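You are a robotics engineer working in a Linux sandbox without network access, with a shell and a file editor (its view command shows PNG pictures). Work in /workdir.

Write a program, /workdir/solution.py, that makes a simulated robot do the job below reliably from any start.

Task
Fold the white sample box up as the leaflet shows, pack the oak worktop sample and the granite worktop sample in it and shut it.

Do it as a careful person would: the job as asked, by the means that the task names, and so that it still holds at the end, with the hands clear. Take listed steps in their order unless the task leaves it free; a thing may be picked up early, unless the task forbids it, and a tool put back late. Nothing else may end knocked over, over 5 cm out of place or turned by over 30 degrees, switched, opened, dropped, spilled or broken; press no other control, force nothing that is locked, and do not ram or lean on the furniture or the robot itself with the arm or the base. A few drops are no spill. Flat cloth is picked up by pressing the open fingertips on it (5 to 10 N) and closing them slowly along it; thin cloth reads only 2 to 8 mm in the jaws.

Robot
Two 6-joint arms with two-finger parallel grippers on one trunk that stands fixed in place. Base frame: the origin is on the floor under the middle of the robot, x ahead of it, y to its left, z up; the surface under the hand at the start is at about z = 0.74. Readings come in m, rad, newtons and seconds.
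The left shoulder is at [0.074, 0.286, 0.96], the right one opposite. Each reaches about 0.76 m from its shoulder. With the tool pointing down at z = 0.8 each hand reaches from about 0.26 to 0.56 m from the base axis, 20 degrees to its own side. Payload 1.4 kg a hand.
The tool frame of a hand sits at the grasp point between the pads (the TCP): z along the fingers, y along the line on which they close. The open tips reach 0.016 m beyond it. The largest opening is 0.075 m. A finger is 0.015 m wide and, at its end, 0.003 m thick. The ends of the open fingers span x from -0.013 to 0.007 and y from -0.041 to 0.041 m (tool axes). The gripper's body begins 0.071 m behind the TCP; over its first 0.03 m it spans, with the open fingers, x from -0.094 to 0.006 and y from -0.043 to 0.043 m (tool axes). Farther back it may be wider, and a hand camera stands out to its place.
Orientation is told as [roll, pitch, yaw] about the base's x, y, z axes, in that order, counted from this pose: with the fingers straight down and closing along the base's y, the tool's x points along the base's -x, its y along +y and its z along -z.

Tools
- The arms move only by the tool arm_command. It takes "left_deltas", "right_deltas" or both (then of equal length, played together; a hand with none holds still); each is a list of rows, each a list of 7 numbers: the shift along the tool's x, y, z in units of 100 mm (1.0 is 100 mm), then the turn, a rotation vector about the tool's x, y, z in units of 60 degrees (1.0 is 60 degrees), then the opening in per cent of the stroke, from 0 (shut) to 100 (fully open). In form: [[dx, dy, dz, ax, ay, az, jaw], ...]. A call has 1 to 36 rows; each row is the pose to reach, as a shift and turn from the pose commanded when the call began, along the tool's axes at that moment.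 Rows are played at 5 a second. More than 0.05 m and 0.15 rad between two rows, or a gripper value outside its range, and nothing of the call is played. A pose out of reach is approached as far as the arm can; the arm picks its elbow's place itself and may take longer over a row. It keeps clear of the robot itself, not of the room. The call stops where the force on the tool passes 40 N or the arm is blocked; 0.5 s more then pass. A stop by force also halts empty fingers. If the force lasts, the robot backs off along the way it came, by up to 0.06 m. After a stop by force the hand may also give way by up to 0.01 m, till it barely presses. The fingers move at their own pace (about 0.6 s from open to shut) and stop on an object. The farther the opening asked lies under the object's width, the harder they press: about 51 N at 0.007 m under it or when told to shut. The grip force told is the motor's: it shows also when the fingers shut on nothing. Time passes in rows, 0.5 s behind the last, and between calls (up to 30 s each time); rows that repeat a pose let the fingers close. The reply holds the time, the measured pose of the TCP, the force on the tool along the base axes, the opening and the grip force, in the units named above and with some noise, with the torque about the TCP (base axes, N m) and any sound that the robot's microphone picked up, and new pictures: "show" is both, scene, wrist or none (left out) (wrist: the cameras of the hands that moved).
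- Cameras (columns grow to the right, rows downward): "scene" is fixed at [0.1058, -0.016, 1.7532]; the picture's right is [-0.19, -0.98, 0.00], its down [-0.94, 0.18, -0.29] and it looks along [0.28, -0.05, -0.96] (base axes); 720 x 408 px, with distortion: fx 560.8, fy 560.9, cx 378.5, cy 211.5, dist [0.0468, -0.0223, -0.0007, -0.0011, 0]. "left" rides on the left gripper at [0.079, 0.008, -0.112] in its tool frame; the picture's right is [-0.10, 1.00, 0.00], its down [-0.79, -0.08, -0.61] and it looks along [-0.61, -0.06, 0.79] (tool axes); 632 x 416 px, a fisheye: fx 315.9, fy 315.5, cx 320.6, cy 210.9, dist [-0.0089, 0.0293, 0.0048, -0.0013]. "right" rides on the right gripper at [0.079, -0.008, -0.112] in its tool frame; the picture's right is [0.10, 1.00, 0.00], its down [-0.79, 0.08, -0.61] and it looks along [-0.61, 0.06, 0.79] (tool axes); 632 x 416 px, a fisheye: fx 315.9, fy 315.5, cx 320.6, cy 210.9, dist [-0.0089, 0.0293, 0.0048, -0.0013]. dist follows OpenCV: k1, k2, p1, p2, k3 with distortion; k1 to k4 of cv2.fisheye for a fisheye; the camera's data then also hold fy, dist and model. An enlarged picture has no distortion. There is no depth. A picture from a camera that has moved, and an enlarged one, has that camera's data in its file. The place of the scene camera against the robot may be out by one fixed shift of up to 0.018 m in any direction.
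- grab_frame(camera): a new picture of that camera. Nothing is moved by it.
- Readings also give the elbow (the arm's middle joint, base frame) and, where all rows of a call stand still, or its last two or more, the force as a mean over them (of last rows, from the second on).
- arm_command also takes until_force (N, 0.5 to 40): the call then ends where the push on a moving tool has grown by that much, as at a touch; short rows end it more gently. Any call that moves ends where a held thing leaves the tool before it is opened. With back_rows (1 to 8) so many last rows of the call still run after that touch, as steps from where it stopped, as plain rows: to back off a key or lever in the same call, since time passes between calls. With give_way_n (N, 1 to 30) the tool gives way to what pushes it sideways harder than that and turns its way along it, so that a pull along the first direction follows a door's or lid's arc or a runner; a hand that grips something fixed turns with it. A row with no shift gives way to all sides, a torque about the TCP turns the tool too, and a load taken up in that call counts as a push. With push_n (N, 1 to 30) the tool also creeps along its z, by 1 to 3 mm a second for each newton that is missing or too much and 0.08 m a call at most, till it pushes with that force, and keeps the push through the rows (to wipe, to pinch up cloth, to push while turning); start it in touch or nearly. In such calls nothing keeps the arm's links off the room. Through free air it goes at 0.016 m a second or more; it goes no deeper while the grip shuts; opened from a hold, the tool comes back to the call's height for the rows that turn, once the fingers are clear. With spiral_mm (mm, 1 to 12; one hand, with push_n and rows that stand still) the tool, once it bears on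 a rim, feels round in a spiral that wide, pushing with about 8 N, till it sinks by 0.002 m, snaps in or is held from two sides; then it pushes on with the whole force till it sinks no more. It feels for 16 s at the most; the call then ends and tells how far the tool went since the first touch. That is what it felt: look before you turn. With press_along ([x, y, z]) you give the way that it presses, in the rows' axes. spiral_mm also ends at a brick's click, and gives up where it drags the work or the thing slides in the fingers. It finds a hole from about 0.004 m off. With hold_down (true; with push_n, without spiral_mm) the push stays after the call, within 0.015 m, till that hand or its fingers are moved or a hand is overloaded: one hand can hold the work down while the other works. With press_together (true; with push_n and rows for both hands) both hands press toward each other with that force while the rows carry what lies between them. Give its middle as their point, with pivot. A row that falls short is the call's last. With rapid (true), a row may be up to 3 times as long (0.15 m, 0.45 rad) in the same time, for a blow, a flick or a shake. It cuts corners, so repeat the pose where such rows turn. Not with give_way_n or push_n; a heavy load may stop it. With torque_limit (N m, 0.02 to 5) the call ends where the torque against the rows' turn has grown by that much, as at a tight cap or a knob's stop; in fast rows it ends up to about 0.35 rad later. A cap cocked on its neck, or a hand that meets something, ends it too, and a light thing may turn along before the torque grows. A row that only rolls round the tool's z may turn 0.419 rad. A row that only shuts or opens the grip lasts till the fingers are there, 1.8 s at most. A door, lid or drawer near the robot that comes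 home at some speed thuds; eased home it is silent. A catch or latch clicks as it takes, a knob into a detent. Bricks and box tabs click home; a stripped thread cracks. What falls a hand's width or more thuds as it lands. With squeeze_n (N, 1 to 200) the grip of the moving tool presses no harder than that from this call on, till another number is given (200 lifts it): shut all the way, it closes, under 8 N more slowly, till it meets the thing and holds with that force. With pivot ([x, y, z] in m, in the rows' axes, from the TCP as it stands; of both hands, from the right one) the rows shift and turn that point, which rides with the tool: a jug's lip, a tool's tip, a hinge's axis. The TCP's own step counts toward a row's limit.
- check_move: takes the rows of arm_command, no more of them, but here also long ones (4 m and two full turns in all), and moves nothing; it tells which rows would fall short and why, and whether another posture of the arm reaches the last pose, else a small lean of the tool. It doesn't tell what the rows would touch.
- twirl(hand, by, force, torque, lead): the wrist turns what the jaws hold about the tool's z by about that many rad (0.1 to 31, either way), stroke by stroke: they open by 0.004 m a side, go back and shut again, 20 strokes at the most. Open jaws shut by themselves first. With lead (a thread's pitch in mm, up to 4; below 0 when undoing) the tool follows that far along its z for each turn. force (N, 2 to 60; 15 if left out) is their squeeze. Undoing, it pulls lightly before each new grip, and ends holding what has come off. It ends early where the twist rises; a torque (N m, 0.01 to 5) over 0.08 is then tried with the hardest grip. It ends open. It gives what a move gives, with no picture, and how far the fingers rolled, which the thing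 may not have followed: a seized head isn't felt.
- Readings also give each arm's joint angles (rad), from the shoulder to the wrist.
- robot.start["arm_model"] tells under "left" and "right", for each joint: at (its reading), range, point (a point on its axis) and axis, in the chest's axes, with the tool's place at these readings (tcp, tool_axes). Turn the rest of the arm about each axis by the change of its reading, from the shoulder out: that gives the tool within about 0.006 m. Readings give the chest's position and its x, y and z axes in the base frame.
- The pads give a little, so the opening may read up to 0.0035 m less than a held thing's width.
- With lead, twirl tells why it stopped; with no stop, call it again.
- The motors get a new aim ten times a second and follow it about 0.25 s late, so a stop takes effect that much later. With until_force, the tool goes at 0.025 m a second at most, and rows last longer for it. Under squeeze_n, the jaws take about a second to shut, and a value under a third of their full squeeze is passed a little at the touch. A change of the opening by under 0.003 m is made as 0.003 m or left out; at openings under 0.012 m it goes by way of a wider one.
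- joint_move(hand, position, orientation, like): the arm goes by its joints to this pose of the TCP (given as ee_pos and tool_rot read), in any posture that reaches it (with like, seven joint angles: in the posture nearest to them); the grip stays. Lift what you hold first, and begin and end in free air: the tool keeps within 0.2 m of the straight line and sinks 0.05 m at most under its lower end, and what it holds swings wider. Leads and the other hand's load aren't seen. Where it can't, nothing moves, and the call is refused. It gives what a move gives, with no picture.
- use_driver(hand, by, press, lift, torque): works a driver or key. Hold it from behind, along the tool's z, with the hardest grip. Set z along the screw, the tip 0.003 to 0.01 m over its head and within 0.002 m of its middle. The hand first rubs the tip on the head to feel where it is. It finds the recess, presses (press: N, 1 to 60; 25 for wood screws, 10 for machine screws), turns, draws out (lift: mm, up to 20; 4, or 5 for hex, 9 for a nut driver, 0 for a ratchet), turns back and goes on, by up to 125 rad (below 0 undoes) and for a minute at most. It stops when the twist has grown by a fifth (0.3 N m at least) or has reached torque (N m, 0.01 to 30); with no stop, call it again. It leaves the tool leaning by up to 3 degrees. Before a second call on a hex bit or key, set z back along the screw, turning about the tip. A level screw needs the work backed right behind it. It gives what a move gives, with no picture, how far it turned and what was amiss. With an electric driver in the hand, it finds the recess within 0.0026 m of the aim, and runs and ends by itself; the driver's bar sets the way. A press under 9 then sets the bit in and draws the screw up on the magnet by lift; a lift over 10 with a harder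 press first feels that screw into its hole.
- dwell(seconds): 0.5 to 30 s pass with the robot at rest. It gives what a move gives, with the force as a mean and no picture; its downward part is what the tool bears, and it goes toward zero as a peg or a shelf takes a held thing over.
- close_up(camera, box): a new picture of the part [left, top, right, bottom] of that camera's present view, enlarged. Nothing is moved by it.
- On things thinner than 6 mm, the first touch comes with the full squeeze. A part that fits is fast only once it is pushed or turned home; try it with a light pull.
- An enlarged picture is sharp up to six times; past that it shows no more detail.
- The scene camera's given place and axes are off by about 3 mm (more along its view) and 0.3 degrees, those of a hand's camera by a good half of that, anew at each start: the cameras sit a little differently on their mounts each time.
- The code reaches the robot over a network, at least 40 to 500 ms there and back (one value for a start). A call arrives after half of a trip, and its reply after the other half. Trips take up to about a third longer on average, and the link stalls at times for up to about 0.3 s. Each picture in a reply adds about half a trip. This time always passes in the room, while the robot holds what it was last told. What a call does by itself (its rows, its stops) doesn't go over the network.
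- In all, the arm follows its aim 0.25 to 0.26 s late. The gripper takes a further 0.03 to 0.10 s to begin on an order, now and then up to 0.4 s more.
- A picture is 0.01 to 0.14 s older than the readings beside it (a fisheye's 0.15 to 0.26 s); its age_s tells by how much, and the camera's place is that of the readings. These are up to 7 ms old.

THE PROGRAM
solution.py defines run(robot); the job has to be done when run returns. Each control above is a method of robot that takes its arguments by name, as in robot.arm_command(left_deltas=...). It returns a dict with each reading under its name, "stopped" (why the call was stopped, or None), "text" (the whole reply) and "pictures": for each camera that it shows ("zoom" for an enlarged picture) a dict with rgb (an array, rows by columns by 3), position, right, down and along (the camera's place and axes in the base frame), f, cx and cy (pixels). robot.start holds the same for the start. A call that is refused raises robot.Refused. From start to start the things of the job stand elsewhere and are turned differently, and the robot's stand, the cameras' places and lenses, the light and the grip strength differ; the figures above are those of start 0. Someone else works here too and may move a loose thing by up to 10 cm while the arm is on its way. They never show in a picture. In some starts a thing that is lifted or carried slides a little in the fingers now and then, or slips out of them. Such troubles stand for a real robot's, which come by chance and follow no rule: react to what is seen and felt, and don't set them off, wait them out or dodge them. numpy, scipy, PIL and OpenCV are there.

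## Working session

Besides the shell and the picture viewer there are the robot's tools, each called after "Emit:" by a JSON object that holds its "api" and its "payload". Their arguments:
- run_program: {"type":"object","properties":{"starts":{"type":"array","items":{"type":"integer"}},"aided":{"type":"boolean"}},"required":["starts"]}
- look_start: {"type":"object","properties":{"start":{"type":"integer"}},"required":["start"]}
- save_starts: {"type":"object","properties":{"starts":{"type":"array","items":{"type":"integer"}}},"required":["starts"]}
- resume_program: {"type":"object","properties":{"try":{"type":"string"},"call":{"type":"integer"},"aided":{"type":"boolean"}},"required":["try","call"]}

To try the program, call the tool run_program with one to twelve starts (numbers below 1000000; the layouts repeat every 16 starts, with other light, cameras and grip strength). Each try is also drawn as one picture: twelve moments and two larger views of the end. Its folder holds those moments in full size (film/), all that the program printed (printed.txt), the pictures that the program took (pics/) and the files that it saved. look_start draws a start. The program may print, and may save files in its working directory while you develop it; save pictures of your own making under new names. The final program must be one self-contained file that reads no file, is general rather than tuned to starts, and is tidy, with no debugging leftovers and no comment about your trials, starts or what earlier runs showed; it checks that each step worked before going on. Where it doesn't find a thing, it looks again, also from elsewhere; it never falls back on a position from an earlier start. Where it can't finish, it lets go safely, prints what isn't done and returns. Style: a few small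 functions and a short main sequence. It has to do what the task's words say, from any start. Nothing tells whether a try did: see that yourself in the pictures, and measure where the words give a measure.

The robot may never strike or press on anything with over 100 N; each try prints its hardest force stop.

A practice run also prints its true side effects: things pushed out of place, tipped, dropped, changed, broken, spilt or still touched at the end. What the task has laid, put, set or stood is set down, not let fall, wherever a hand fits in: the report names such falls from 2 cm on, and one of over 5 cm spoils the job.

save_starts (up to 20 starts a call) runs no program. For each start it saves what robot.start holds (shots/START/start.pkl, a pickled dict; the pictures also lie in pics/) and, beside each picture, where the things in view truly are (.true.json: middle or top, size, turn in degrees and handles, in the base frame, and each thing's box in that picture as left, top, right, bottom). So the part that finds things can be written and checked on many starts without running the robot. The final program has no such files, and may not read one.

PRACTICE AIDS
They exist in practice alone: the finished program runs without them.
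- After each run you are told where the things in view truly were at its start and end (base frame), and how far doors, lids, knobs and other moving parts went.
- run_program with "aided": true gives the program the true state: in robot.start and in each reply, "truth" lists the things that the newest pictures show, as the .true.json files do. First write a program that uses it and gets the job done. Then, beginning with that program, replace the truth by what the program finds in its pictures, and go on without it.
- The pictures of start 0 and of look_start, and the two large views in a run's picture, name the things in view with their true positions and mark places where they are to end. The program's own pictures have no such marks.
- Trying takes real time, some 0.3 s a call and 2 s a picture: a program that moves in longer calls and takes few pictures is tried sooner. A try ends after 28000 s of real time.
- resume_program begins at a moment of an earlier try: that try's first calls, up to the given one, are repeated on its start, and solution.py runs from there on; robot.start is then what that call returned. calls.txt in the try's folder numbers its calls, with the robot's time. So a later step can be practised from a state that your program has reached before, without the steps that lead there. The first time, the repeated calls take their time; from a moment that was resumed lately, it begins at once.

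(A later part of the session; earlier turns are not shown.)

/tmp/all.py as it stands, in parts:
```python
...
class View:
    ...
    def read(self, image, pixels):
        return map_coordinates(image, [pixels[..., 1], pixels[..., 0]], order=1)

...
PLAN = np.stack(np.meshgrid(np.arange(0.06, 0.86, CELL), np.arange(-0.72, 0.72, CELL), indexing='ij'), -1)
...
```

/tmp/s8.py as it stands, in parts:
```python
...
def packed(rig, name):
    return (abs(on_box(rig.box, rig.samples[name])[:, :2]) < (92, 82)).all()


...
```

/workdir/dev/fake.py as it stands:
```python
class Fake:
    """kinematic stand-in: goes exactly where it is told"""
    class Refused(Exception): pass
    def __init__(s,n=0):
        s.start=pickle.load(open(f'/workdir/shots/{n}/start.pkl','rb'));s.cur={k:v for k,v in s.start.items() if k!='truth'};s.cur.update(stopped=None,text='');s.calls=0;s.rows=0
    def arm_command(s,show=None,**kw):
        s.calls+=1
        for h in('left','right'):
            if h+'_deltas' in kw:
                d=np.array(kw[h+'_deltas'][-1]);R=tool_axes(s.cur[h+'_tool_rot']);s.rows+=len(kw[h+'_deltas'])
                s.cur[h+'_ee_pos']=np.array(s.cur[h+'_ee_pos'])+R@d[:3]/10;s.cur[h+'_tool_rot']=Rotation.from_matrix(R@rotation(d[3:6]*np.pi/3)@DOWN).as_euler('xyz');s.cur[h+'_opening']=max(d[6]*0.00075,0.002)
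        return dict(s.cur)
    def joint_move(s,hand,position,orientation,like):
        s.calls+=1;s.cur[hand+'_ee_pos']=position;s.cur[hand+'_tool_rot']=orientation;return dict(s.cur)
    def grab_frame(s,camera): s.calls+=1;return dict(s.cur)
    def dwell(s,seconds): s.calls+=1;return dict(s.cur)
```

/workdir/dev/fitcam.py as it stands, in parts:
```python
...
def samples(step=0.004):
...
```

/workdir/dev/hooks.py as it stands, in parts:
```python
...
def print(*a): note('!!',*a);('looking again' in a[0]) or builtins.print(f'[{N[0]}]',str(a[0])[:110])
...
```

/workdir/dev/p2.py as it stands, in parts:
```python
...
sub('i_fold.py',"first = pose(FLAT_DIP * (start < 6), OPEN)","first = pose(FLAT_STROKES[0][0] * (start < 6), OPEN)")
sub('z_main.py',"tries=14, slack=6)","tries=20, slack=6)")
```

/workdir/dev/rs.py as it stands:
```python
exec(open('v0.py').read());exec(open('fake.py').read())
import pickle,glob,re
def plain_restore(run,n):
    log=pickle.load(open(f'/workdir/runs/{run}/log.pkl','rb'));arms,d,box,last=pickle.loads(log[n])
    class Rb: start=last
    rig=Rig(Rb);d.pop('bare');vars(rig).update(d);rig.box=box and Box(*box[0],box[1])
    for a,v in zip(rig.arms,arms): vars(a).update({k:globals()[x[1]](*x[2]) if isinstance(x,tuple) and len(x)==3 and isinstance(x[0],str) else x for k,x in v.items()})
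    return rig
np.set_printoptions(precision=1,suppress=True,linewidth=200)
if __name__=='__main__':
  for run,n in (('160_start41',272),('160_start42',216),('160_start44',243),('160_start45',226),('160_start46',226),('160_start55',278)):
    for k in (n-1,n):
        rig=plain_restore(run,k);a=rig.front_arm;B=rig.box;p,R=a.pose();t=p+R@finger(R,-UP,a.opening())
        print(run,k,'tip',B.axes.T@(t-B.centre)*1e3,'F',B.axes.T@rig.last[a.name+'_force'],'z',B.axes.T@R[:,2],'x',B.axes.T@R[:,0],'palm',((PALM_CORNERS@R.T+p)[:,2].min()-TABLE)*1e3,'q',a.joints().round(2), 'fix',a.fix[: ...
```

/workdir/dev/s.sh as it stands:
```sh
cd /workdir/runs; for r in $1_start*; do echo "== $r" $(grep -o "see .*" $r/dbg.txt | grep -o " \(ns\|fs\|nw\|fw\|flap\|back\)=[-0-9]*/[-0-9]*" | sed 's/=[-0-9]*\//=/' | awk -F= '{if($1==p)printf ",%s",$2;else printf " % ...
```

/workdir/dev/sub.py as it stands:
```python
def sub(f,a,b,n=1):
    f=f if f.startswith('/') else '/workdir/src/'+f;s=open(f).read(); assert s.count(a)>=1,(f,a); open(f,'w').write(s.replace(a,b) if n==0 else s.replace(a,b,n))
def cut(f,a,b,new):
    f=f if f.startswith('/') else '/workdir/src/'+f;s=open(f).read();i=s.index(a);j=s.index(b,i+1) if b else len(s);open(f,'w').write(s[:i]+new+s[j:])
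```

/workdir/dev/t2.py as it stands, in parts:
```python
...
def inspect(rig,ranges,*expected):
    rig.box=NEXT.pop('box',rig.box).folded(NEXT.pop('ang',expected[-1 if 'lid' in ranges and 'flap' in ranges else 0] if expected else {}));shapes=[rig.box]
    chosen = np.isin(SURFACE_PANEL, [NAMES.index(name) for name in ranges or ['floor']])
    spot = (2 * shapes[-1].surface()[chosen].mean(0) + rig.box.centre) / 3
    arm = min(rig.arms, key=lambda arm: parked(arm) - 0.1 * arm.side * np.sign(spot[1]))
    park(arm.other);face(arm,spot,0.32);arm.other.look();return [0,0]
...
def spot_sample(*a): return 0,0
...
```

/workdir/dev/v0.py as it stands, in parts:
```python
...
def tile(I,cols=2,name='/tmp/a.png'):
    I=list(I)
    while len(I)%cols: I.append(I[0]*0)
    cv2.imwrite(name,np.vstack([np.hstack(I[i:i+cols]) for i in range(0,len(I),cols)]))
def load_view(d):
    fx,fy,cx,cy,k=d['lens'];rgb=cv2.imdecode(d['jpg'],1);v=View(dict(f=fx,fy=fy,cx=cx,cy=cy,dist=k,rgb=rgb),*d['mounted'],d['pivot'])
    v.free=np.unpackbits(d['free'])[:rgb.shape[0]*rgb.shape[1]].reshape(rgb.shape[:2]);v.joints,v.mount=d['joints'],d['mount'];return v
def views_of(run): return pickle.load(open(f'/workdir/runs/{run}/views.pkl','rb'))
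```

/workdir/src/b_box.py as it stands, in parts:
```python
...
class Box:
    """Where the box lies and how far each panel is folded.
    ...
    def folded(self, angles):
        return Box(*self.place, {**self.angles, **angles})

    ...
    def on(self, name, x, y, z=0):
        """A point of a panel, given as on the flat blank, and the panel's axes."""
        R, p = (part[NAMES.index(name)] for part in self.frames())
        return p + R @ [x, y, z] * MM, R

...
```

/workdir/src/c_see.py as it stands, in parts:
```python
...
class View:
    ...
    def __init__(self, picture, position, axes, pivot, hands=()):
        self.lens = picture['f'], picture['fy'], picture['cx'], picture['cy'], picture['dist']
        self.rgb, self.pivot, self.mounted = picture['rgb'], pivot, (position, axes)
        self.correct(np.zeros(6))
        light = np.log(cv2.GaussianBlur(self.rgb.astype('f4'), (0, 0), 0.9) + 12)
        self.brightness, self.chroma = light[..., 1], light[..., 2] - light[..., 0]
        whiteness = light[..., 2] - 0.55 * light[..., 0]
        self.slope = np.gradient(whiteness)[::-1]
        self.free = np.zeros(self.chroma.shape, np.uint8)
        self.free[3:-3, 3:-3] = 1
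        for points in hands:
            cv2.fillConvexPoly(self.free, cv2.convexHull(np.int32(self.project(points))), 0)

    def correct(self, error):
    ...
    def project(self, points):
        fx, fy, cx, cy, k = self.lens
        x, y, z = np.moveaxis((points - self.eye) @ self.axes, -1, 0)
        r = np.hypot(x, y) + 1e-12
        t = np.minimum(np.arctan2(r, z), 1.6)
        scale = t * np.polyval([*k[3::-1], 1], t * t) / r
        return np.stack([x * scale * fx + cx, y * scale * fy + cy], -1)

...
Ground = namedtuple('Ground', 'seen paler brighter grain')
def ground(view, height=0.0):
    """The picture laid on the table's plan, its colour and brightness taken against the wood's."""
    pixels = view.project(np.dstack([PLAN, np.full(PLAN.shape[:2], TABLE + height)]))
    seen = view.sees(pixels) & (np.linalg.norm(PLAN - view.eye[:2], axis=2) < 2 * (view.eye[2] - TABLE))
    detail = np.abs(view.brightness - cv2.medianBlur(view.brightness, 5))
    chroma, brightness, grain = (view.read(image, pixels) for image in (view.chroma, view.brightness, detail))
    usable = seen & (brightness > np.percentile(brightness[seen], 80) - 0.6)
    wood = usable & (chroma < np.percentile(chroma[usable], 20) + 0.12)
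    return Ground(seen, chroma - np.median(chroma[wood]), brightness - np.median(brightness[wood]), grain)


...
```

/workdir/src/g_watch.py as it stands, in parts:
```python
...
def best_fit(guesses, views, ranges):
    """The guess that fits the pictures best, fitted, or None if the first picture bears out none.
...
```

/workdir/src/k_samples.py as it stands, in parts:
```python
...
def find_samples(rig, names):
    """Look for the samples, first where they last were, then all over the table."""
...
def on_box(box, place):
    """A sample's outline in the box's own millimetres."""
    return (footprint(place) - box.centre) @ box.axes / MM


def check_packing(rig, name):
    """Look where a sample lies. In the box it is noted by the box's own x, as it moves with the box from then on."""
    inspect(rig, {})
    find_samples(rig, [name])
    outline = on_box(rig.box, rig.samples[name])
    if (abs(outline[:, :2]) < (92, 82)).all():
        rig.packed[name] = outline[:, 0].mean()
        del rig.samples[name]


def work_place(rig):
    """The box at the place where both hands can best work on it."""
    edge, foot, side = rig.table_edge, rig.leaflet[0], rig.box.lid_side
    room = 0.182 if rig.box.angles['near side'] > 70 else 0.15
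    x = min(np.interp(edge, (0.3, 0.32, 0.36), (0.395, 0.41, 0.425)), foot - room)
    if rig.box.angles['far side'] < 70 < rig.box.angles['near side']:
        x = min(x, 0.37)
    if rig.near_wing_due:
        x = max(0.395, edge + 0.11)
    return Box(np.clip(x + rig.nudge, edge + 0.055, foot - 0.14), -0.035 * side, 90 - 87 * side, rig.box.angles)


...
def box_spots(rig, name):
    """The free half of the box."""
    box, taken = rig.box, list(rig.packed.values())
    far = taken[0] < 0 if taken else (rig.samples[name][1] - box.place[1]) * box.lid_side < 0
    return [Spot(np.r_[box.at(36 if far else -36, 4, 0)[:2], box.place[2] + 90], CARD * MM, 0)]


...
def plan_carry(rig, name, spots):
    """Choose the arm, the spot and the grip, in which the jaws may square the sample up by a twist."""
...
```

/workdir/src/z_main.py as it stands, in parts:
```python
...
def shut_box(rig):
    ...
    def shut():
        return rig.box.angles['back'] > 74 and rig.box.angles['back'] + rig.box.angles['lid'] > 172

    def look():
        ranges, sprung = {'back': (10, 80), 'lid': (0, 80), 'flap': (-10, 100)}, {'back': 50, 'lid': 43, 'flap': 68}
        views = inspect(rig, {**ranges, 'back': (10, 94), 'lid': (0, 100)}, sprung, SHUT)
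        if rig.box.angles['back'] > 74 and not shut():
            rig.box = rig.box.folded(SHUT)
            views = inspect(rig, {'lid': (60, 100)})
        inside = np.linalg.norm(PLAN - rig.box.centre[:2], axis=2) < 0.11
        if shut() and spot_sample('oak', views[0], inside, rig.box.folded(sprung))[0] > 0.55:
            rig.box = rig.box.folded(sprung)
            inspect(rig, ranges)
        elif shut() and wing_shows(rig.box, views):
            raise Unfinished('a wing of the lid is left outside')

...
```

```bash
cd /workdir/dev; cat > w3.py <<'EOF'
exec(open('rs.py').read().split("if __name__")[0])
r='165_start82';V=views_of(r);keys=list(V) if isinstance(V,dict) else list(range(len(V)))
print(keys[-6:]);I=[]
for k in keys[-4:]:
    v=load_view(V[k]);print(k,v.eye*1e3,v.axes[:,2]*100,v.pivot*1e3)
    im=v.rgb[...,::-1].copy();im[v.free==0,0]=160;I.append(im)
tile(I)
rig=plain_restore(r,491);print(rig.samples,rig.table_sides,rig.table_edge,rig.leaflet)
rig.samples['granite']=np.array([.536,-.508,90.])
o=plan_carry(rig,'granite',box_spots(rig,'granite'));print(o.arm.name,o.choice,o.cost)
EOF
python w3.py; sh s.sh 165 5 | cut -c1-220
```

```text
[161, 162, 163, 164, 165, 166]
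163 [ 234.2  -70.2 1007.6] [ 72.1  14.8 -67.6] [330.7 -49.9 910.3]
164 [ 229.4  474.9 1039.6] [ 30.7 -82.9 -46.7] [271.  360.2 969.6]
165 [ 293.5 -528.5 1053.2] [ 54.   46.4 -70.2] [ 368.3 -469.2  953. ]
166 [ 493.2 -363.2  888.1] [ 25.7 -88.5 -38.9] [ 529.2 -483.9  829.7]
{'granite': array([ 0.5, -0.5, 90. ])} {-1: np.float64(-0.5959999999999999), 1: np.float64(0.7160000000000013)} 0.3160000000000002 (np.float64(0.6680000000000006), np.float64(-0.19999999999999912), np.float64(0.29600000000000054))
right (Spot(place=array([ 0.4, -0. , 93.9]), height=0.0028, cost=0), 192, 0, -30) 1.3224615080862525
== 165_start80 fs=10,21,34,51,82,87 ns=6,21,34,49,84,88 nw=19,20,20,28,37,55,84,89 fw=20,42,91 flap=21,39,50 nw=89 fw=87 back=0,0,18,35,88 flap=85
[462] !! lift the lid: a pose is out of reach
[486] !! lift the lid: the box is not as it was
[574] !! done
[575] real 1599
== 165_start81 ns=18,31,45,45,45,45,45,84,89 fs=2,4,17,32,46,82,87 nw=4,26,36,55,84,91 fw=20,44,91 flap=24,43,52 nw=90 fw=91 back=17,36,88 flap=85
[78] !! fold the near side up: row 14 (left hand): the arm was blocked 
[517] !! done
[518] real 1494
== 165_start82 ns=18,28,40,57,85,90 fs=14,31,47,83,88 nw=24,34,42,72,87,91,92 fw=3,15,35,61,90 flap=23,44,55 nw=92 fw=88 back=17,36
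[483] !! pack the granite sample: the sample is not in the fingers
[493] !! CRASH
[493] real 1462
== 165_start83 ns=11,19,30,39,56,84,89 fs=9,22,34,48,83,88 nw=22,40,80,90 fw=0,22,45,89 flap=24,44,49,56 nw=90 fw=89 back=17,36,88 flap=85
[491] !! done
[492] real 1464
== 165_start87 fs=2,9,15,29,43,42,60,82,87 ns=19,33,48,84,89 nw=20,32,57,86,91 fw=4,24,49,91 flap=23,35,54,57 nw=91 fw=88 back=18,36,88 flap=85
[97] !! fold the far side up: row 8 (right hand):  40 N 
[545] !! done
[546] real 1597
== 165_start89 fs=2,4,4,4,14,28,44,59,84,88 ns=15,31,46,84,90 nw=1,25,50,88,94 fw=9,9,18,32,57,86 flap=26,50,58 nw=93 fw=86 back=18,34 flap=58,58 back=88 flap=85
[600] !! done
[601] real 1707
== 165_start90 ns=3,4,14,25,35,49,84,89 fs=11,27,41,59,84 nw=25,48,85,91 fw=4,20,39,89 flap=26,47,55 nw=91 fw=89 back=19,36 flap=55,55,55 back=88 flap=85
[117] !! move the oak sample aside: the sample is not in the fingers
[498] !! done
[499] real 1556
== 165_start91 ns=17,29,32,47,84,89 fs=9,26,40,55,83,87 nw=22,35,59,87,92 fw=9,30,56,89 flap=22,45,55 nw=92 fw=88 back=18,36 flap=54,54 back=88 flap=85
[485] !! done
[486] real 1444
== 165_start92 fs=3,16,31,47,82,87 ns=17,28,37,52,83,88 nw=21,34,54,86,92 fw=2,6,16,34,59,90 flap=19,34,53 nw=91 fw=86 back=17,35,35 flap=53 back=88 flap=85
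[514] !! shut the lid: a pose is out of reach
[551] !! done
[552] real 1634
== 165_start93 fs=11,26,42,60,83,88 ns=17,27,36,52,83,88 nw=11,29,50,88,93 fw=1,20,35,59,89 flap=23,44,54 nw=92 fw=88 back=20,35,88 flap=85
[481] !! done
[482] real 1475
== 165_start94 ns=16,29,42,57,84,89 fs=0,5,15,31,45,60,83,88 nw=20,31,52,82,89,93 fw=3,17,38,65,90 flap=22,41,51 nw=93 fw=89 back=17,36,88 flap=85
[549] !! done
[550] real 1587
== 165_start95 ns=18,31,45,59,84,88 fs=15,29,44,61,83,88 nw=23,33,58,87,92 fw=18,40,89 flap=25,46,56 nw=92 fw=89 back=18,36 flap=56,56,56 fw=89 flap=56 fw=89 back=88 flap=85
[412] !! pack the oak sample: a pose is out of reach
[477] !! done
[478] real 1476
```

View /tmp/a.png

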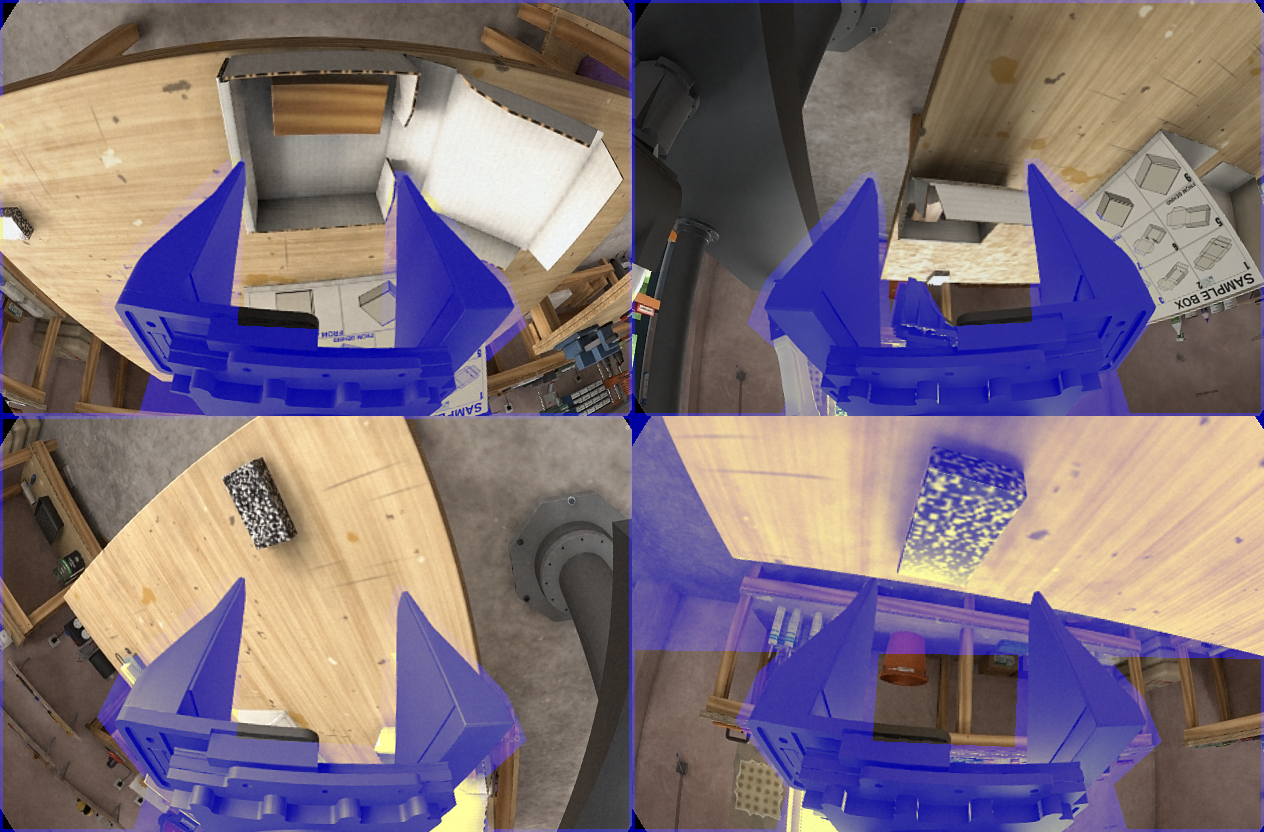

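```bash
cd /workdir/dev; python - <<'EOF'
exec(open('sub.py').read())
sub('c_see.py','''            cv2.fillConvexPoly(self.free, cv2.convexHull(np.int32(self.project(points))), 0)
''','''            if ((points - self.eye) @ self.axes[:, 2]).max() > 0:
                cv2.fillConvexPoly(self.free, cv2.convexHull(np.int32(self.project(points))), 0)
''')
sub('c_see.py','''    usable = seen & (bri''','''    if not seen.any():
        return Ground(seen, chroma, brightness, grain)
    usable = seen & (bri''')
EOF
sed -n '/\[44[0-9]\]/,/\[50[0-9]\]/p' ../runs/165_start80/dbg.txt | cut -c1-170 | head -30; echo; sed -n '/\[49[0-9]\]/,$p' ../runs/165_start92/dbg.txt | cut -c1-170 | head -30; echo; sed -n '/\[40[0-9]\]/,/\[44[0-9]\]/p' ../runs/165_start95/dbg.txt | cut -c1-170 | head; sed -n 100,125p hooks.py; cat ../src/e_plan.py
```

```text
[441] see flap=49/50 moved [-0.1  1.5  0.3] err [-19.4   2.4] -0.2 0.87 1.00
[444] see nw=88/89 fw=89/87 moved [-0.6  0.4  0. ] err [-20.1   2.8] -0.2 0.87 1.00
[449]  align take l [ 1.6 -4.5 -0.2] [ 0.2  0.3 -1.  -0.1  0.1  0.1] err [-18.4  -1.7] -0.4
[455] see  moved [-3.6  2.8 -0. ] err [-21.6   1.8] -0.0 0.87 0.92
[462] !! lift the lid: a pose is out of reach; looking again
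[472] see back=0/0 lid=1/-0 moved [1.8 6.2 1.2] err [-21.8   3.4] 0.0 0.86 0.93
[481] see  moved [-0.9  4.9 -0.1] err [-21.9   0.9] -1.1 0.89 0.66
[486]  align take l [0. 0. 0.] [0. 0. 0. 0. 0. 0.] err [-21.3  -2.3] -0.5
[486] !! lift the lid: the box is not as it was; looking again
[496] see back=-0/0 lid=0/-0 moved [ 0.8  2.9 -0.1] err [-20.4   0.6] -0.7 0.86 0.88
[502]  align take l [ 5.9 -3.1  2.2] [ 0.1 -0.5 -0.7 -0.2  0.1 -0.1] err [-20.8  -2.3] -0.2

[491] granite none [0.327, 0.032, 0.753]
[493] granite none [0.327, 0.032, 0.753]
[496] granite none [0.327, 0.032, 0.753]
[499] granite none [0.327, 0.032, 0.753]
[502] granite none [0.327, 0.032, 0.753]
[505] granite none [0.327, 0.032, 0.753]
[508] granite none [0.327, 0.032, 0.753]
[511] granite [308.  12.  84.] err [-19. -20.] 1
[514] !! shut the lid: a pose is out of reach; looking again
[520] see back=32/35 lid=3/0 flap=52/53 moved [-0.1  1.6  0.9] err [-15.2   0.8] 1.6 0.76 0.86
[529] see  moved [ 7.5 -3.8  0. ] err [-13.5  -2.8] 1.0 0.74 0.83
[551] see back=83/88* lid=95/95 flap=60/85* moved [1.7 2.1 0.7] err [-15.2   0. ] 1.3 0.88 0.99
[551] !! done
[552] real 1634

[406] see back=35/36 lid=2/0 moved [3.9 6.3 0.2] err [-7.6 -2.1] -0.7 0.89 0.83
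[408] swing
[409] oak none [0.639, 0.2, 0.75]
[411] oak [628. 192.  84.] err [-11.  -8.] -6
[412] !! pack the oak sample: a pose is out of reach; looking again
[417] see flap=51/56* moved [-1.  -0.5 -0.5] err [-8.6 -2.5] -1.2 0.85 0.81
[419] oak [628. 196.  84.] err [-11.  -4.] -6
[427] see flap=50/56* moved [3.7 1.5 0.3] err [-7.3 -2.5] -0.7 0.90 0.85
[431] oak [592. 236.  90.] err [-5. -5.] -1
[433] oak none [0.597, 0.241, 0.75]
    rig=restore(robot,*FROM) if FROM else Rig(robot);t=time.time()
    try: main(rig)
    except (Unfinished,Setback) as e: print('END '+str(e));note([f.name for f in traceback.extract_tb(e.__traceback__)][2:])
    except Exception: print('CRASH');note(traceback.format_exc()[-1500:])
    note('real',round(time.time()-t));LOG.append(state(rig));pickle.dump(LOG,open('log.pkl','wb'));pickle.dump(VIEWS,open('views.pkl','wb'))
def wall(arm,tag=''):
    rig=arm.rig;B=rig.box;p,R=arm.pose(TIP);F=B.axes.T@rig.last[arm.name+'_force'];g=rig.last[arm.name+'_grasp_force'];o=arm.opening()
    rig.call('grab_frame',camera='scene');A=tangles(TRUTH[0],B.lid_side);f,t,i=A['front'],A['top'],A['inner']
    note(f"{tag} {f:.1f}/{t:.1f}/{i:.1f} y={49*sin(f-90)+6.8*sin(t+f-90)+50*sin(270-f-t-i):.1f} o={o:.1f} g={g:.0f} p={B.axes.T@(p-B.centre)*1e3} F={F.round()}")
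    return t
def stepwise(names,angles,every=1):
    _move=Arm.move
    def move(self,*goals,**kw):
        S=stack()
        if S[-3] not in names: return _move(self,*goals,**kw)
        for k in range(0,len(goals),every):
            _move(self,*goals[k:k+every],**kw);rig=self.rig;B=rig.box;o=self.opening();L=rig.last
            P=[B.axes.T@(self.pose(TIP+[0,s*o/2e3,0])[0]-B.centre)*1e3 for s in ((1,-1) if o>8 else (0,))];F=B.axes.T@L[self.name+'_force'];g=L[self.name+'_grasp_force']
            rig.call('grab_frame',camera='scene');A=tangles(TRUTH[0],B.lid_side);b=TRUTH[0]['box']
            note(self.name[0],k,*(p.round().astype(int) for p in P),f'o{o:.0f} g{g:.0f}',F.round().astype(int),*(f'{ab(a)}={A.get(a)}' for a in angles),(np.array(b['centre'][:2])*1e3).astype(int),b['yaw'])
    Arm.move=move
# ------------------------------------------------------- planning and travel

def obstacles(rig, angles=None, box=None, without=None):
    """Points on all that stands up from the table."""
    points = [(box or rig.box).folded(angles or {}).surface()] if rig.box else [np.empty((0, 3))]
    top = np.array(list(itertools.product(np.linspace(-0.5, 0.5, 7), np.linspace(-0.5, 0.5, 4), [1]))) * SAMPLE
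    points += [top @ about(UP, yaw).T + [x, y, TABLE] for name, (x, y, yaw) in rig.samples.items() if name != without]
    points = np.vstack(points)
    return points[points[:, 2] > TABLE + 6 * MM]


def off_trunk(p, R):
    x, _, z = (np.vstack([PALM_CORNERS, TCP]) @ R.T + p).T
    return np.maximum(x - 0.163, z - 0.92).min()


def clearance(rig, p, R, points, blocks=PALM):
    """Distance of the hand from the table, what stands beside it, the trunk, the leaflet and the given points."""
    x, y, z = (np.vstack([PALM_CORNERS, TCP]) @ R.T + p).T
    foot, right, left = rig.leaflet
    gaps = [z[:-1] - TABLE, off_trunk(p, R),
            np.maximum(np.minimum(y - rig.table_sides[-1], rig.table_sides[1] - y), z - TABLE - 0.16),
            np.max([foot + 0.3 * (z - TABLE) - x, right - y, y - left, z - TABLE - 0.27], axis=0)]
    if len(points):
        local = ((points - p) @ R)[:, None]
        gaps.append(np.maximum(blocks[:, :3] - local, local - blocks[:, 3:]).max(2))
    return min(gap.min() for gap in gaps)


def body(arm):
    """Balls that cover an arm where it is and where it is told to be."""
    told = inverse(arm.side, *arm.command[:2])
    return np.vstack([balls(arm.chain(q)) for q in (arm.joints(), told) if q is not None])


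# A way to do an action: the arm, what else was chosen, its drawback and the poses
# that it passes, each as a goal with the points that the hand must keep off there.
Option = namedtuple('Option', 'arm choice cost stations')


def merit(option, busy):
    arm, room, gap, way = option.arm, 1, 1, None
    for goal, points in option.stations:
        q = arm.posture(goal.tcp, goal.R)
        room = min(room, joint_room(q))
        if room < 0.05:
            return -np.inf
        way = abs(q - arm.joints()).max() if way is None else way
        gap = min(gap, clearance(arm.rig, goal.tcp, goal.R, points))
        if goal.push is not None:
            gap = min(gap, off_trunk(*forward(arm.side, q + arm.give(goal, q))[:2]))
        if busy is not None:
            gap = min(gap, 0.6 * apart(balls(arm.chain(q)), busy))
        if gap < 2 * MM:
            return -np.inf
    return min(room / 0.25, 1) + min(gap / 0.02, 1) - option.cost - 0.05 * way


def choose(options, busy=None):
    """The option that keeps best off the joint stops, the things about and the busy balls."""
    best, score = None, -np.inf
    for option in options:
        if 2 - option.cost > score and (value := merit(option, busy)) > score:
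            best, score = option, value
    if best is None:
        raise NoWay('no way to reach it')
    return best._replace(cost=2 - score)


def sweep(option):
    """Balls that cover the arm at all stations of an option."""
    arm = option.arm
    return np.vstack([balls(arm.chain(arm.posture(goal.tcp, goal.R))) for goal, _ in option.stations])


def raised(arm, q, height):
    """A posture like q with the hand at least so high, drawn in if it has to be."""
    p, R = arm.chain(q)[:2]
    inward = unit((shoulder(arm.side) - p) * [1, 1, 0])
    for back in (0, 0.03, 0.06, 0.1) if p[2] < height else ():
        high = arm.posture(p + inward * back + UP * (height - p[2]), R)
        if joint_room(high) > 0.02:
            return high
    return q


def leg(start, end):
    """Postures from one to another, with a pause at the end so that no corner is cut."""
    way = abs(end - start).max()
    return [*np.linspace(start, end, int(way / 0.08) + 2)[1:], end] if way else []


def route(arm, end):
    """Postures that lead to the end through free air, no higher than need be."""
    start, points, busy = arm.joints(), obstacles(arm.rig), body(arm.other)
    floor = min(arm.chain(start).p[2], arm.chain(end).p[2], TABLE + 0.1) - 0.025
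    best = None
    for height in (0, 0.85, 0.9, 0.96, 1.02, 1.08):
        stops = [start, raised(arm, start, height), raised(arm, end, height), end]
        path = [q for a, b in zip(stops, stops[1:]) for q in leg(a, b)]
        gaps = [min(clearance(arm.rig, c.p, c.R, points, HAND), apart(balls(c), busy), c.p[2] - floor)
                for c in map(arm.chain, path)]
        lack = np.sum(np.maximum(0.02 - np.array(gaps), 0) ** 2)
        if best is None or lack < 0.8 * best[0] - 1e-5:
            best = lack, path
    return best[1]


def travel(arm, goal):
    """Bring a free hand to a goal."""
    goal = goal.but(jaw=arm.command.jaw if goal.jaw is None else goal.jaw, push=np.zeros(3),
                    tip=TCP if goal.tip is None else goal.tip)
    arm.fix = np.zeros(6)
    end = arm.posture(goal.tcp, goal.R)
    if end is None:
        raise OutOfReach('a pose is out of reach')
    rows = [Command(*forward(arm.side, q)[:2], goal.jaw) for q in route(arm, end) or [end]]
    arm.rig.play({arm: rows}, squeeze_n=200)
    if abs(arm.joints() - end).max() > 0.035:
        arm.swing(end)
    arm.aim, arm.sense = goal, np.zeros(6)


EYE = np.array([79, 0, -112]) * MM
SIGHT = np.array([-sin(23), 0, cos(23)])
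HEADINGS = 0, -30, -60, -90, 30


def berth(arm):
    """A pose out of the way, with the camera towards the middle of the table."""
    inward = unit([0.16, -0.36 * arm.side, 0])
    return Goal(np.array([0.27, 0.36 * arm.side, 0.97]), frame(inward * sin(25) - UP * cos(25), -inward), OPEN)


def parked(arm):
    return np.linalg.norm(arm.pose()[0] - berth(arm).point) < 0.025


def park(*arms):
    for arm in arms:
        if not parked(arm):
            travel(arm, berth(arm))


def face(arm, target, distance=0.36, headings=HEADINGS):
    """Bring the camera to where it sees a place well; headings count outwards from straight ahead."""
    points, outward = obstacles(arm.rig), unit((target - shoulder(arm.side)) * [1, 1, 0])

    def options():
        for rank, heading in enumerate(headings):
            for lean in (0, 12, 24, 36):
                R = frame(outward * sin(lean) - UP * cos(lean), about(UP, heading * arm.side) @ [-1, 0, 0])
                goal = Goal(target - R @ (EYE + distance * SIGHT), R, OPEN, tip=TCP)
                yield Option(arm, goal, rank / 5 + lean / 60, [(goal, points), (goal.but(tip=3 * TIP), points)])

    travel(arm, choose(options(), body(arm.other)).choice)
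    return arm.look()
```

```bash
cd /workdir; for f in runs/16[045]_start*/dbg.txt; do n=$(grep -c " none " $f); [ $n -gt 2 ] && echo $f $n $(grep " none " $f | awk '{print $1 $2}' | tr '\n' ' '); done; sed -n '/\[46[0-9]\]/,/\[49[0-9]\]/p' runs/165_start92/dbg.txt | cut -c1-170 | head -30; cd dev; cat > w3.py <<'EOF'
exec(open('rs.py').read().split("if __name__")[0])
r='165_start92';V=views_of(r);print(V[-1].keys());I=[]
rig=plain_restore(r,490)
for k,d in enumerate(V):
    if 480<=d.get('n',0)<=512:
        v=load_view(d);allowed=np.ones(PLAN.shape[:2],bool)
        print(k,d['n'],spot_sample('granite',v,allowed,rig.box),spot_sample('granite',v,np.linalg.norm(PLAN-rig.box.centre[:2],axis=2)<.12,rig.box))
        I.append(v.rgb[...,::-1].copy())
tile(I[:6])
EOF
python w3.py
```

```text
runs/160_start41/dbg.txt 3 [48]granite [51]granite [54]granite
runs/160_start43/dbg.txt 3 [48]granite [51]granite [54]granite
runs/160_start44/dbg.txt 14 [50]oak [50]granite [53]oak [53]granite [56]oak [56]granite [59]oak [512]granite [514]granite [517]granite [520]granite [523]granite [526]granite [529]granite
runs/160_start47/dbg.txt 3 [48]granite [440]oak [448]oak
runs/160_start49/dbg.txt 3 [48]granite [51]granite [54]granite
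runs/164_start64/dbg.txt 5 [48]oak [48]granite [51]oak [54]oak [57]oak
runs/164_start65/dbg.txt 3 [48]granite [51]granite [54]granite
runs/164_start69/dbg.txt 5 [48]oak [48]granite [51]oak [54]oak [57]oak
runs/164_start76/dbg.txt 12 [50]oak [50]granite [53]oak [56]oak [59]oak [486]granite [488]granite [491]granite [494]granite [497]granite [500]granite [503]granite
runs/165_start80/dbg.txt 5 [48]oak [48]granite [51]oak [54]oak [57]oak
runs/165_start89/dbg.txt 3 [48]granite [51]granite [54]granite
runs/165_start91/dbg.txt 3 [48]granite [51]granite [54]granite
runs/165_start92/dbg.txt 14 [48]oak [48]granite [51]oak [51]granite [54]oak [54]granite [57]oak [491]granite [493]granite [496]granite [499]granite [502]granite [505]granite [508]granite
runs/165_start95/dbg.txt 3 [48]granite [409]oak [433]oak
[467] see back=35/35 lid=1/0 moved [-0.3 -3.9  0.1] err [-16.1  -2.3] 0.8 0.81 0.86
[470] oak [460. 432.  90.] err [-20.   1.] 1
[476] see  moved [-1.9  1.4  0.9] err [-18.   -0.8] 1.7 0.86 0.89
[478] oak [392.  28.  84.] err [-11.   0.] 2
[481] granite [ 288. -448.   84.] err [-5. -5.] 0
[488] see  moved [ 3.7 -2.3 -0.9] err [-13.3  -3.1] 0.9 0.77 0.84
[491] granite none [0.327, 0.032, 0.753]
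dict_keys(['n', 'hand', 'lens', 'jpg', 'mounted', 'pivot', 'free', 'joints', 'mount', 'box', 'truth', 'tag'])
159 481 (np.float32(0.71292895), array([ 0.3, -0.4, 84. ])) (np.float32(0.0), array([  0.1,  -0.7, 177. ]))
160 487 (np.float32(0.65041), array([ 0.3,  0. , 81. ])) (np.float32(0.65041), array([ 0.3,  0. , 81. ]))
161 488 (np.float32(0.43960163), array([ 0.3,  0. , 96. ])) (np.float32(0.43960163), array([ 0.3,  0. , 96. ]))
162 491 (np.float32(0.5106055), array([  0.3,   0.1, 111. ])) (np.float32(0.50762963), array([  0.3,   0.1, 111. ]))
163 493 (np.float32(0.2673299), array([  0.6,   0.3, 123. ])) (np.float32(0.082054734), array([ 0.3,  0.1, 66. ]))
164 496 (np.float32(0.27062368), array([ 0.6, -0.3, 57. ])) (np.float32(0.0), array([  0.1,  -0.7, 177. ]))
165 499 (np.float32(0.2702776), array([  0.6,   0.5, 123. ])) (np.float32(0.02122089), array([ 0.2, -0.1, 90. ]))
166 502 (np.float32(0.26987225), array([ 0.6, -0.5, 57. ])) (np.float32(0.0), array([  0.1,  -0.7, 177. ]))
167 505 (np.float32(0.33608198), array([0.3, 0.1, 0. ])) (np.float32(0.29314956), array([0.3, 0.1, 3. ]))
168 508 (np.float32(0.3056749), array([ 0.3,  0. , 84. ])) (np.float32(0.30408907), array([ 0.3,  0. , 84. ]))
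169 511 (np.float32(0.6001238), array([ 0.3,  0. , 84. ])) (np.float32(0.6001238), array([ 0.3,  0. , 84. ]))
```

View /tmp/a.png

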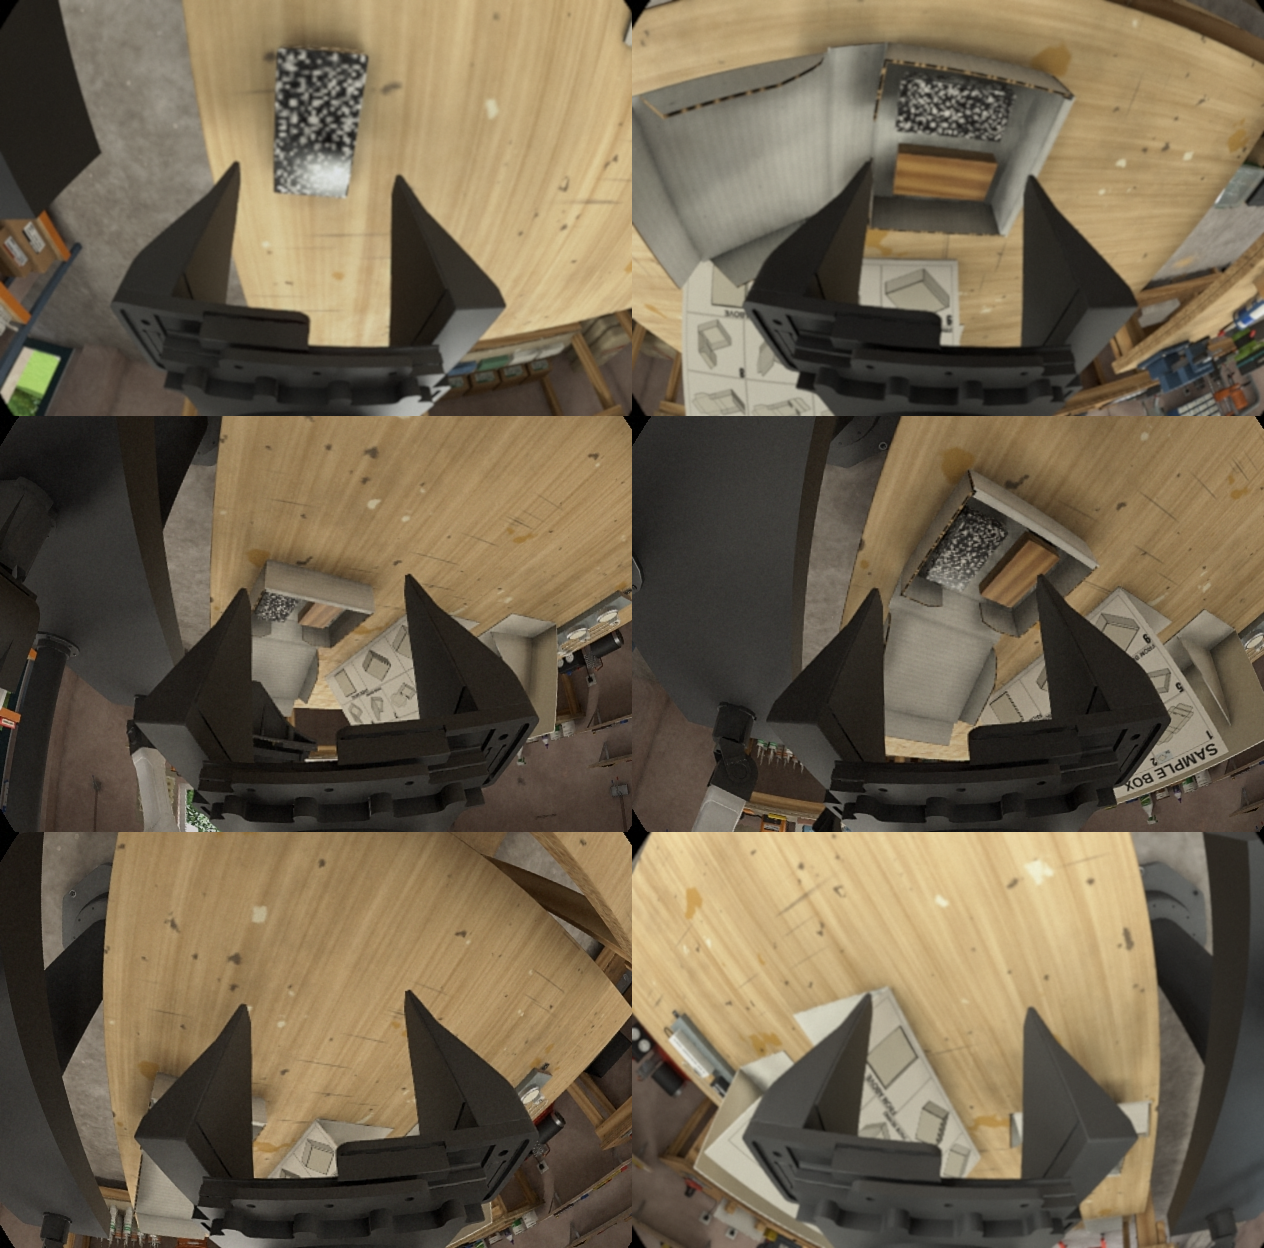

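```bash
cd /workdir/dev; cat > w4.py <<'EOF'
exec(open('rs.py').read().split("if __name__")[0])
import sys
for run in sorted(glob.glob('/workdir/runs/16[045]_start*')):
    r=run.split('/')[-1];V=views_of(r);out=[]
    for k,d in enumerate(V):
        if 'check_packing' in str(d['tag']) and k+1<len(V) and 'inspect' in str(d['tag']): pass
    idx=[k for k,d in enumerate(V) if 'check_packing' in str(d['tag'])]
    if r.endswith('41'): print([ (k,V[k]['tag']) for k in range(len(V)-16,len(V))],V[-1]['box'],str(V[-1]['truth'])[:600])
    break
EOF
python w4.py
```

```text
[(157, ['ensure', '<lambda>', 'inspect', 'inspect']), (158, ['hold_floor', 'hold', 'align', 'align']), (159, ['<lambda>', 'inspect', 'inspect', 'face']), (160, ['ensure', '<lambda>', 'inspect', 'inspect']), (161, ['at_work_place', '<lambda>', 'carry_sample', 'hover_over']), (162, ['at_work_place', '<lambda>', 'carry_sample', 'hover_over']), (163, ['check_packing', 'inspect', 'inspect', 'face']), (164, ['<lambda>', 'check_packing', 'inspect', 'inspect']), (165, ['<lambda>', 'check_packing', 'find_samples', 'face']), (166, ['at_work_place', '<lambda>', 'carry_sample', 'hover_over']), (167, ['check_packing', 'inspect', 'inspect', 'face']), (168, ['<lambda>', 'check_packing', 'inspect', 'inspect']), (169, ['<lambda>', 'check_packing', 'find_samples', 'face']), (170, ['hold_front', 'hold', 'align', 'align']), (171, ['look', 'inspect', 'inspect', 'face']), (172, ['ensure', 'look', 'inspect', 'inspect'])] (array([ 0.4, -0. ,  4.3]), {'floor': 0.0, 'front': 89.6, 'top': 89.6, 'inner': 89.6, 'back': np.float64(35.759135949117535), 'lid': np.float64(-2.6856323371223834), 'flap': np.float64(54.06476852066423), 'near side': 89.6, 'near front ear': 89.6, 'near back ear': np.float64(88.77419868583239), 'near wing': np.float64(89.71427155456635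), 'far side': 89.6, 'far front ear': 89.6, 'far back ear': np.float64(88.53158750269932), 'far wing': np.float64(91.09282136762245)}) {'box': {'name': 'white sample box', 'centre': [0.4, -0.03, 0.741], 'size': [0.173, 0.153, 0.003], 'yaw': 6.0, 'tilt': 0, 'foot_top_z': [0.74, 0.743]}, 'oak worktop sample': {'name': 'oak worktop sample', 'centre': [0.361, -0.032, 0.753], 'size': [0.1, 0.052, 0.02], 'yaw': -84.0, 'tilt': 0, 'foot_top_z': [0.743, 0.763]}, 'inside': {'name': 'white sample box inside', 'top': [0.4, -0.028, 0.743], 'size': [0.146, 0.116], 'yaw': 6.0}, 'granite worktop sample': {'name': 'granite worktop sample', 'centre': [0.433, -0.02, 0.753], 'size': [0.1, 0.052, 0.02], 'yaw': -85.0, 'tilt': 0, 'foot_top_z': [0.7
```

```bash
cd /workdir/dev; cat > w4.py <<'EOF'
exec(open('rs.py').read().split("if __name__")[0])
import sys
for run in sorted(glob.glob('/workdir/runs/16[045]_start*'))[int(sys.argv[1])::2]:
    r=run.split('/')[-1];V=views_of(r);out=[]
    for k,d in enumerate(V):
        if d['tag'][:2]==['check_packing','inspect'] and k+2<len(V):
            box=Box(*V[k+2]['box'][0],V[k+2]['box'][1]);T=V[k+2]['truth'];inside=np.linalg.norm(PLAN-box.centre[:2],axis=2)<.12
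            def there(n):
                t=T.get(n+' worktop sample');c=T.get('box') or T.get('inside')
                return bool(t) and np.hypot(*(np.array(t['centre'][:2])-box.centre[:2]))<.09
            s=''
            for n in ('oak','granite'):
                s+=f" {n[0].upper() if there(n) else n[0]}:"+'/'.join(f"{100*spot_sample(n,load_view(V[j]),inside,box)[0]:.0f}" for j in (k,k+2))
            out.append(s)
    print(r[2:3]+r[-2:],' |'.join(out),flush=True)
EOF
(python w4.py 0 > /tmp/a.txt & python w4.py 1 > /tmp/b.txt; wait); sort /tmp/a.txt /tmp/b.txt
```

```text
041  O:78/71 g:15/16 | O:76/85 G:57/66
042  o:16/15 g:15/14 | O:80/78 g:15/18 | O:78/87 G:61/67
043  O:81/74 g:14/17 | O:82/87 G:66/69
044  O:84/87 g:16/14 | O:78/76 G:59/49
045  O:78/78 g:14/18 | O:91/86 G:66/60
046  O:77/77 g:14/17 | O:79/87 G:61/71
047  O:80/79 g:14/17 | O:80/87 G:62/71
049  O:79/78 g:15/17 | O:75/86 G:58/70
050  O:75/70 g:14/15 | O:71/81 G:56/61
051  O:74/71 g:15/16 | O:72/81 G:58/65
054  O:79/67 g:13/17 | O:80/73 G:61/61
055  O:79/75 g:14/17 | O:77/85 G:61/67
464  O:78/77 g:14/17 | O:91/84 G:75/61
465  O:80/79 g:15/18 | O:78/85 G:60/67
466  O:73/71 g:15/16 | O:74/71 G:59/60
468  O:79/74 g:15/16 | O:90/4 g:16/4 | O:88/86 G:73/68
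469  O:80/74 g:15/17 | O:75/85 G:57/66
470  O:76/73 g:14/18 | O:81/86 G:58/70
472  o:16/7 g:14/6 | O:74/75 g:16/16 | O:74/85 G:58/64
474  O:81/79 g:13/17 | O:80/87 G:57/64
476  O:86/77 g:15/14 | O:80/68 G:59/50
477  O:75/73 g:14/16 | O:90/85 G:68/63
478  O:31/37 g:16/17
479  O:77/75 g:15/18 | O:75/87 G:67/71
580  O:82/79 g:14/16 | O:90/88 G:76/72
581  O:73/76 g:15/16 | O:75/87 G:56/65
582  O:81/80 g:17/18 | O:79/4 g:15/4
583  O:76/74 g:15/17 | O:73/86 G:58/67
587  O:77/77 g:15/20 | O:77/89 G:56/60
589  O:84/82 g:15/17 | O:81/86 G:61/70
590  O:81/79 g:14/17 | O:82/87 G:56/68
591  O:76/74 g:14/17 | O:80/84 G:58/67
592  O:83/81 g:15/15 | O:79/69 G:65/51
593  O:76/76 g:13/15 | O:89/86 G:75/67
594  O:73/73 g:15/17 | O:72/87 G:57/66
595  o:17/15 g:15/15 | O:82/80 g:15/16 | O:79/86 G:63/74
```

```bash
cd /workdir/dev; python - <<'EOF'
exec(open('sub.py').read())
cut('k_samples.py','def check_packing(rig, name):','def work_place(rig):','''def spot_inside(name, view, box):
    """The score and the place of what looks most like the sample in the open box."""
    return spot_sample(name, view, np.linalg.norm(PLAN - box.centre[:2], axis=2) < 0.115, box)


def check_packing(rig, name):
    """Look where a sample lies. In the box it is noted by the box's own x, as it moves with the box from then on."""
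    def within_walls(place):
        return (abs(on_box(rig.box, place)[:, :2]) < (92, 82)).all()

    views = inspect(rig, {})
    score, place = spot_inside(name, views[0], rig.box)
    if score < 0.42 or not within_walls(place):
        find_samples(rig, [name])
        place = rig.samples[name]
    if within_walls(place):
        rig.packed[name] = on_box(rig.box, place)[:, 0].mean()
        del rig.samples[name]


''')
sub('z_main.py',"""        inside = np.linalg.norm(PLAN - rig.box.centre[:2], axis=2) < 0.11
        if shut() and spot_sample('oak', views[0], inside, rig.box.folded(sprung))[0] > 0.55:""","""        if shut() and spot_inside('oak', views[0], rig.box.folded(sprung))[0] > 0.55:""")
EOF
cat > w4.py <<'EOF'
exec(open('rs.py').read().split("if __name__")[0])
import sys
for run in sorted(glob.glob('/workdir/runs/16[045]_start*'))[int(sys.argv[1])::2]:
    r=run.split('/')[-1];V=views_of(r);out=[]
    for k,d in enumerate(V):
        if d['tag'][:2]==['check_packing','inspect'] and k+2<len(V):
            views=[load_view(V[k]),load_view(V[k+1])];box=best_fit([Box(*d['box'][0],d['box'][1])],views,{})
            if box is None: out.append('lost');continue
            s=''
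            for n in ('oak','granite'):
                sc,pl=spot_inside(n,views[0],box)
                if sc>.25: s+=f" {n[0]}{100*sc:.0f} {abs(on_box(box,pl)[:,:2]).max(0).round().astype(int)}"
            out.append(s)
    views=[load_view(V[-2]),load_view(V[-1])];rig=plain_restore(r,-1)
    out.append(f"shut {100*spot_inside('oak',views[0],rig.box.folded({'back': 50, 'lid': 43, 'flap': 68}))[0]:.0f}")
    print(r[2:3]+r[-2:],' |'.join(out),flush=True)
EOF
(python w4.py 0 > /tmp/a.txt & python w4.py 1 > /tmp/b.txt; wait); sort /tmp/a.txt /tmp/b.txt
```

```text
041  o79 [63 52] | o76 [62 53] g57 [57 56] |shut 16
042  | o82 [60 56] | o81 [60 60] g58 [72 55] |shut 17
043  o81 [59 57] | o81 [61 58] g67 [70 54] |shut 16
044  o85 [64 58] | o77 [68 54] g57 [59 59] |shut 17
045  o80 [60 58] | o89 [61 56] g66 [72 55] |shut 17
046  o80 [59 56] | o78 [58 60] g59 [72 59] |shut 16
047  o84 [59 54] | o79 [59 60] g61 [70 59] |shut 17
049  o78 [65 58] | o76 [58 57] g58 [56 56] |shut 17
050  o77 [61 54] | o73 [59 50] g56 [56 55] |shut 17
051  o77 [60 61] | o72 [61 64] g55 [70 62] |shut 16
054  o82 [58 57] | o79 [55 62] g60 [69 59] |shut 16
055  o80 [58 56] | o76 [55 60] g60 [70 57] |shut 17
464  o81 [60 60] | o88 [60 58] g75 [71 55] |shut 17
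465  o80 [62 55] | o77 [58 57] g59 [72 62] |shut 17
466  o73 [65 56] | o73 [64 58] g56 [55 59] |shut 16
468  o81 [64 59] | o86 [60 62] | o86 [62 60] g72 [65 57] |shut 16
469  o81 [62 53] | o78 [62 58] g54 [72 62] |shut 16
470  o79 [64 58] | o82 [58 58] g56 [75 57] |shut 16
472  | o77 [60 60] | o72 [60 63] g58 [54 53] |shut 22
474  o84 [58 56] | o80 [55 61] g57 [57 51] |shut 16
476  o85 [62 55] | o82 [67 51] g60 [56 57] |shut 16
477  o76 [60 56] | o90 [63 58] g70 [67 52] |shut 18
478 lost |shut 29
479  o81 [61 58] | o74 [61 62] g66 [67 50] |shut 16
580  o83 [60 54] | o90 [60 57] g76 [72 59] |shut 16
581  o75 [61 56] | o74 [61 62] g56 [56 51] |shut 16
582  o80 [59 56] | o79 [60 62] |shut 2
583  o77 [64 59] | o74 [61 60] g57 [71 58] |shut 16
587  o80 [61 56] | o78 [59 60] g54 [66 55] |shut 17
589  o83 [55 58] | o82 [54 62] g62 [73 58] |shut 17
590  o82 [58 59] | o80 [58 61] g56 [74 59] |shut 16
591  o78 [60 56] | o79 [59 60] g61 [71 56] |shut 16
592  o84 [65 52] | o79 [67 54] g64 [61 55] |shut 17
593  o78 [59 59] | o89 [61 61] g74 [66 52] |shut 16
594  o74 [66 58] | o71 [63 60] g58 [67 54] |shut 17
595  | o85 [58 55] | o82 [57 55] g61 [70 58] |shut 17
```

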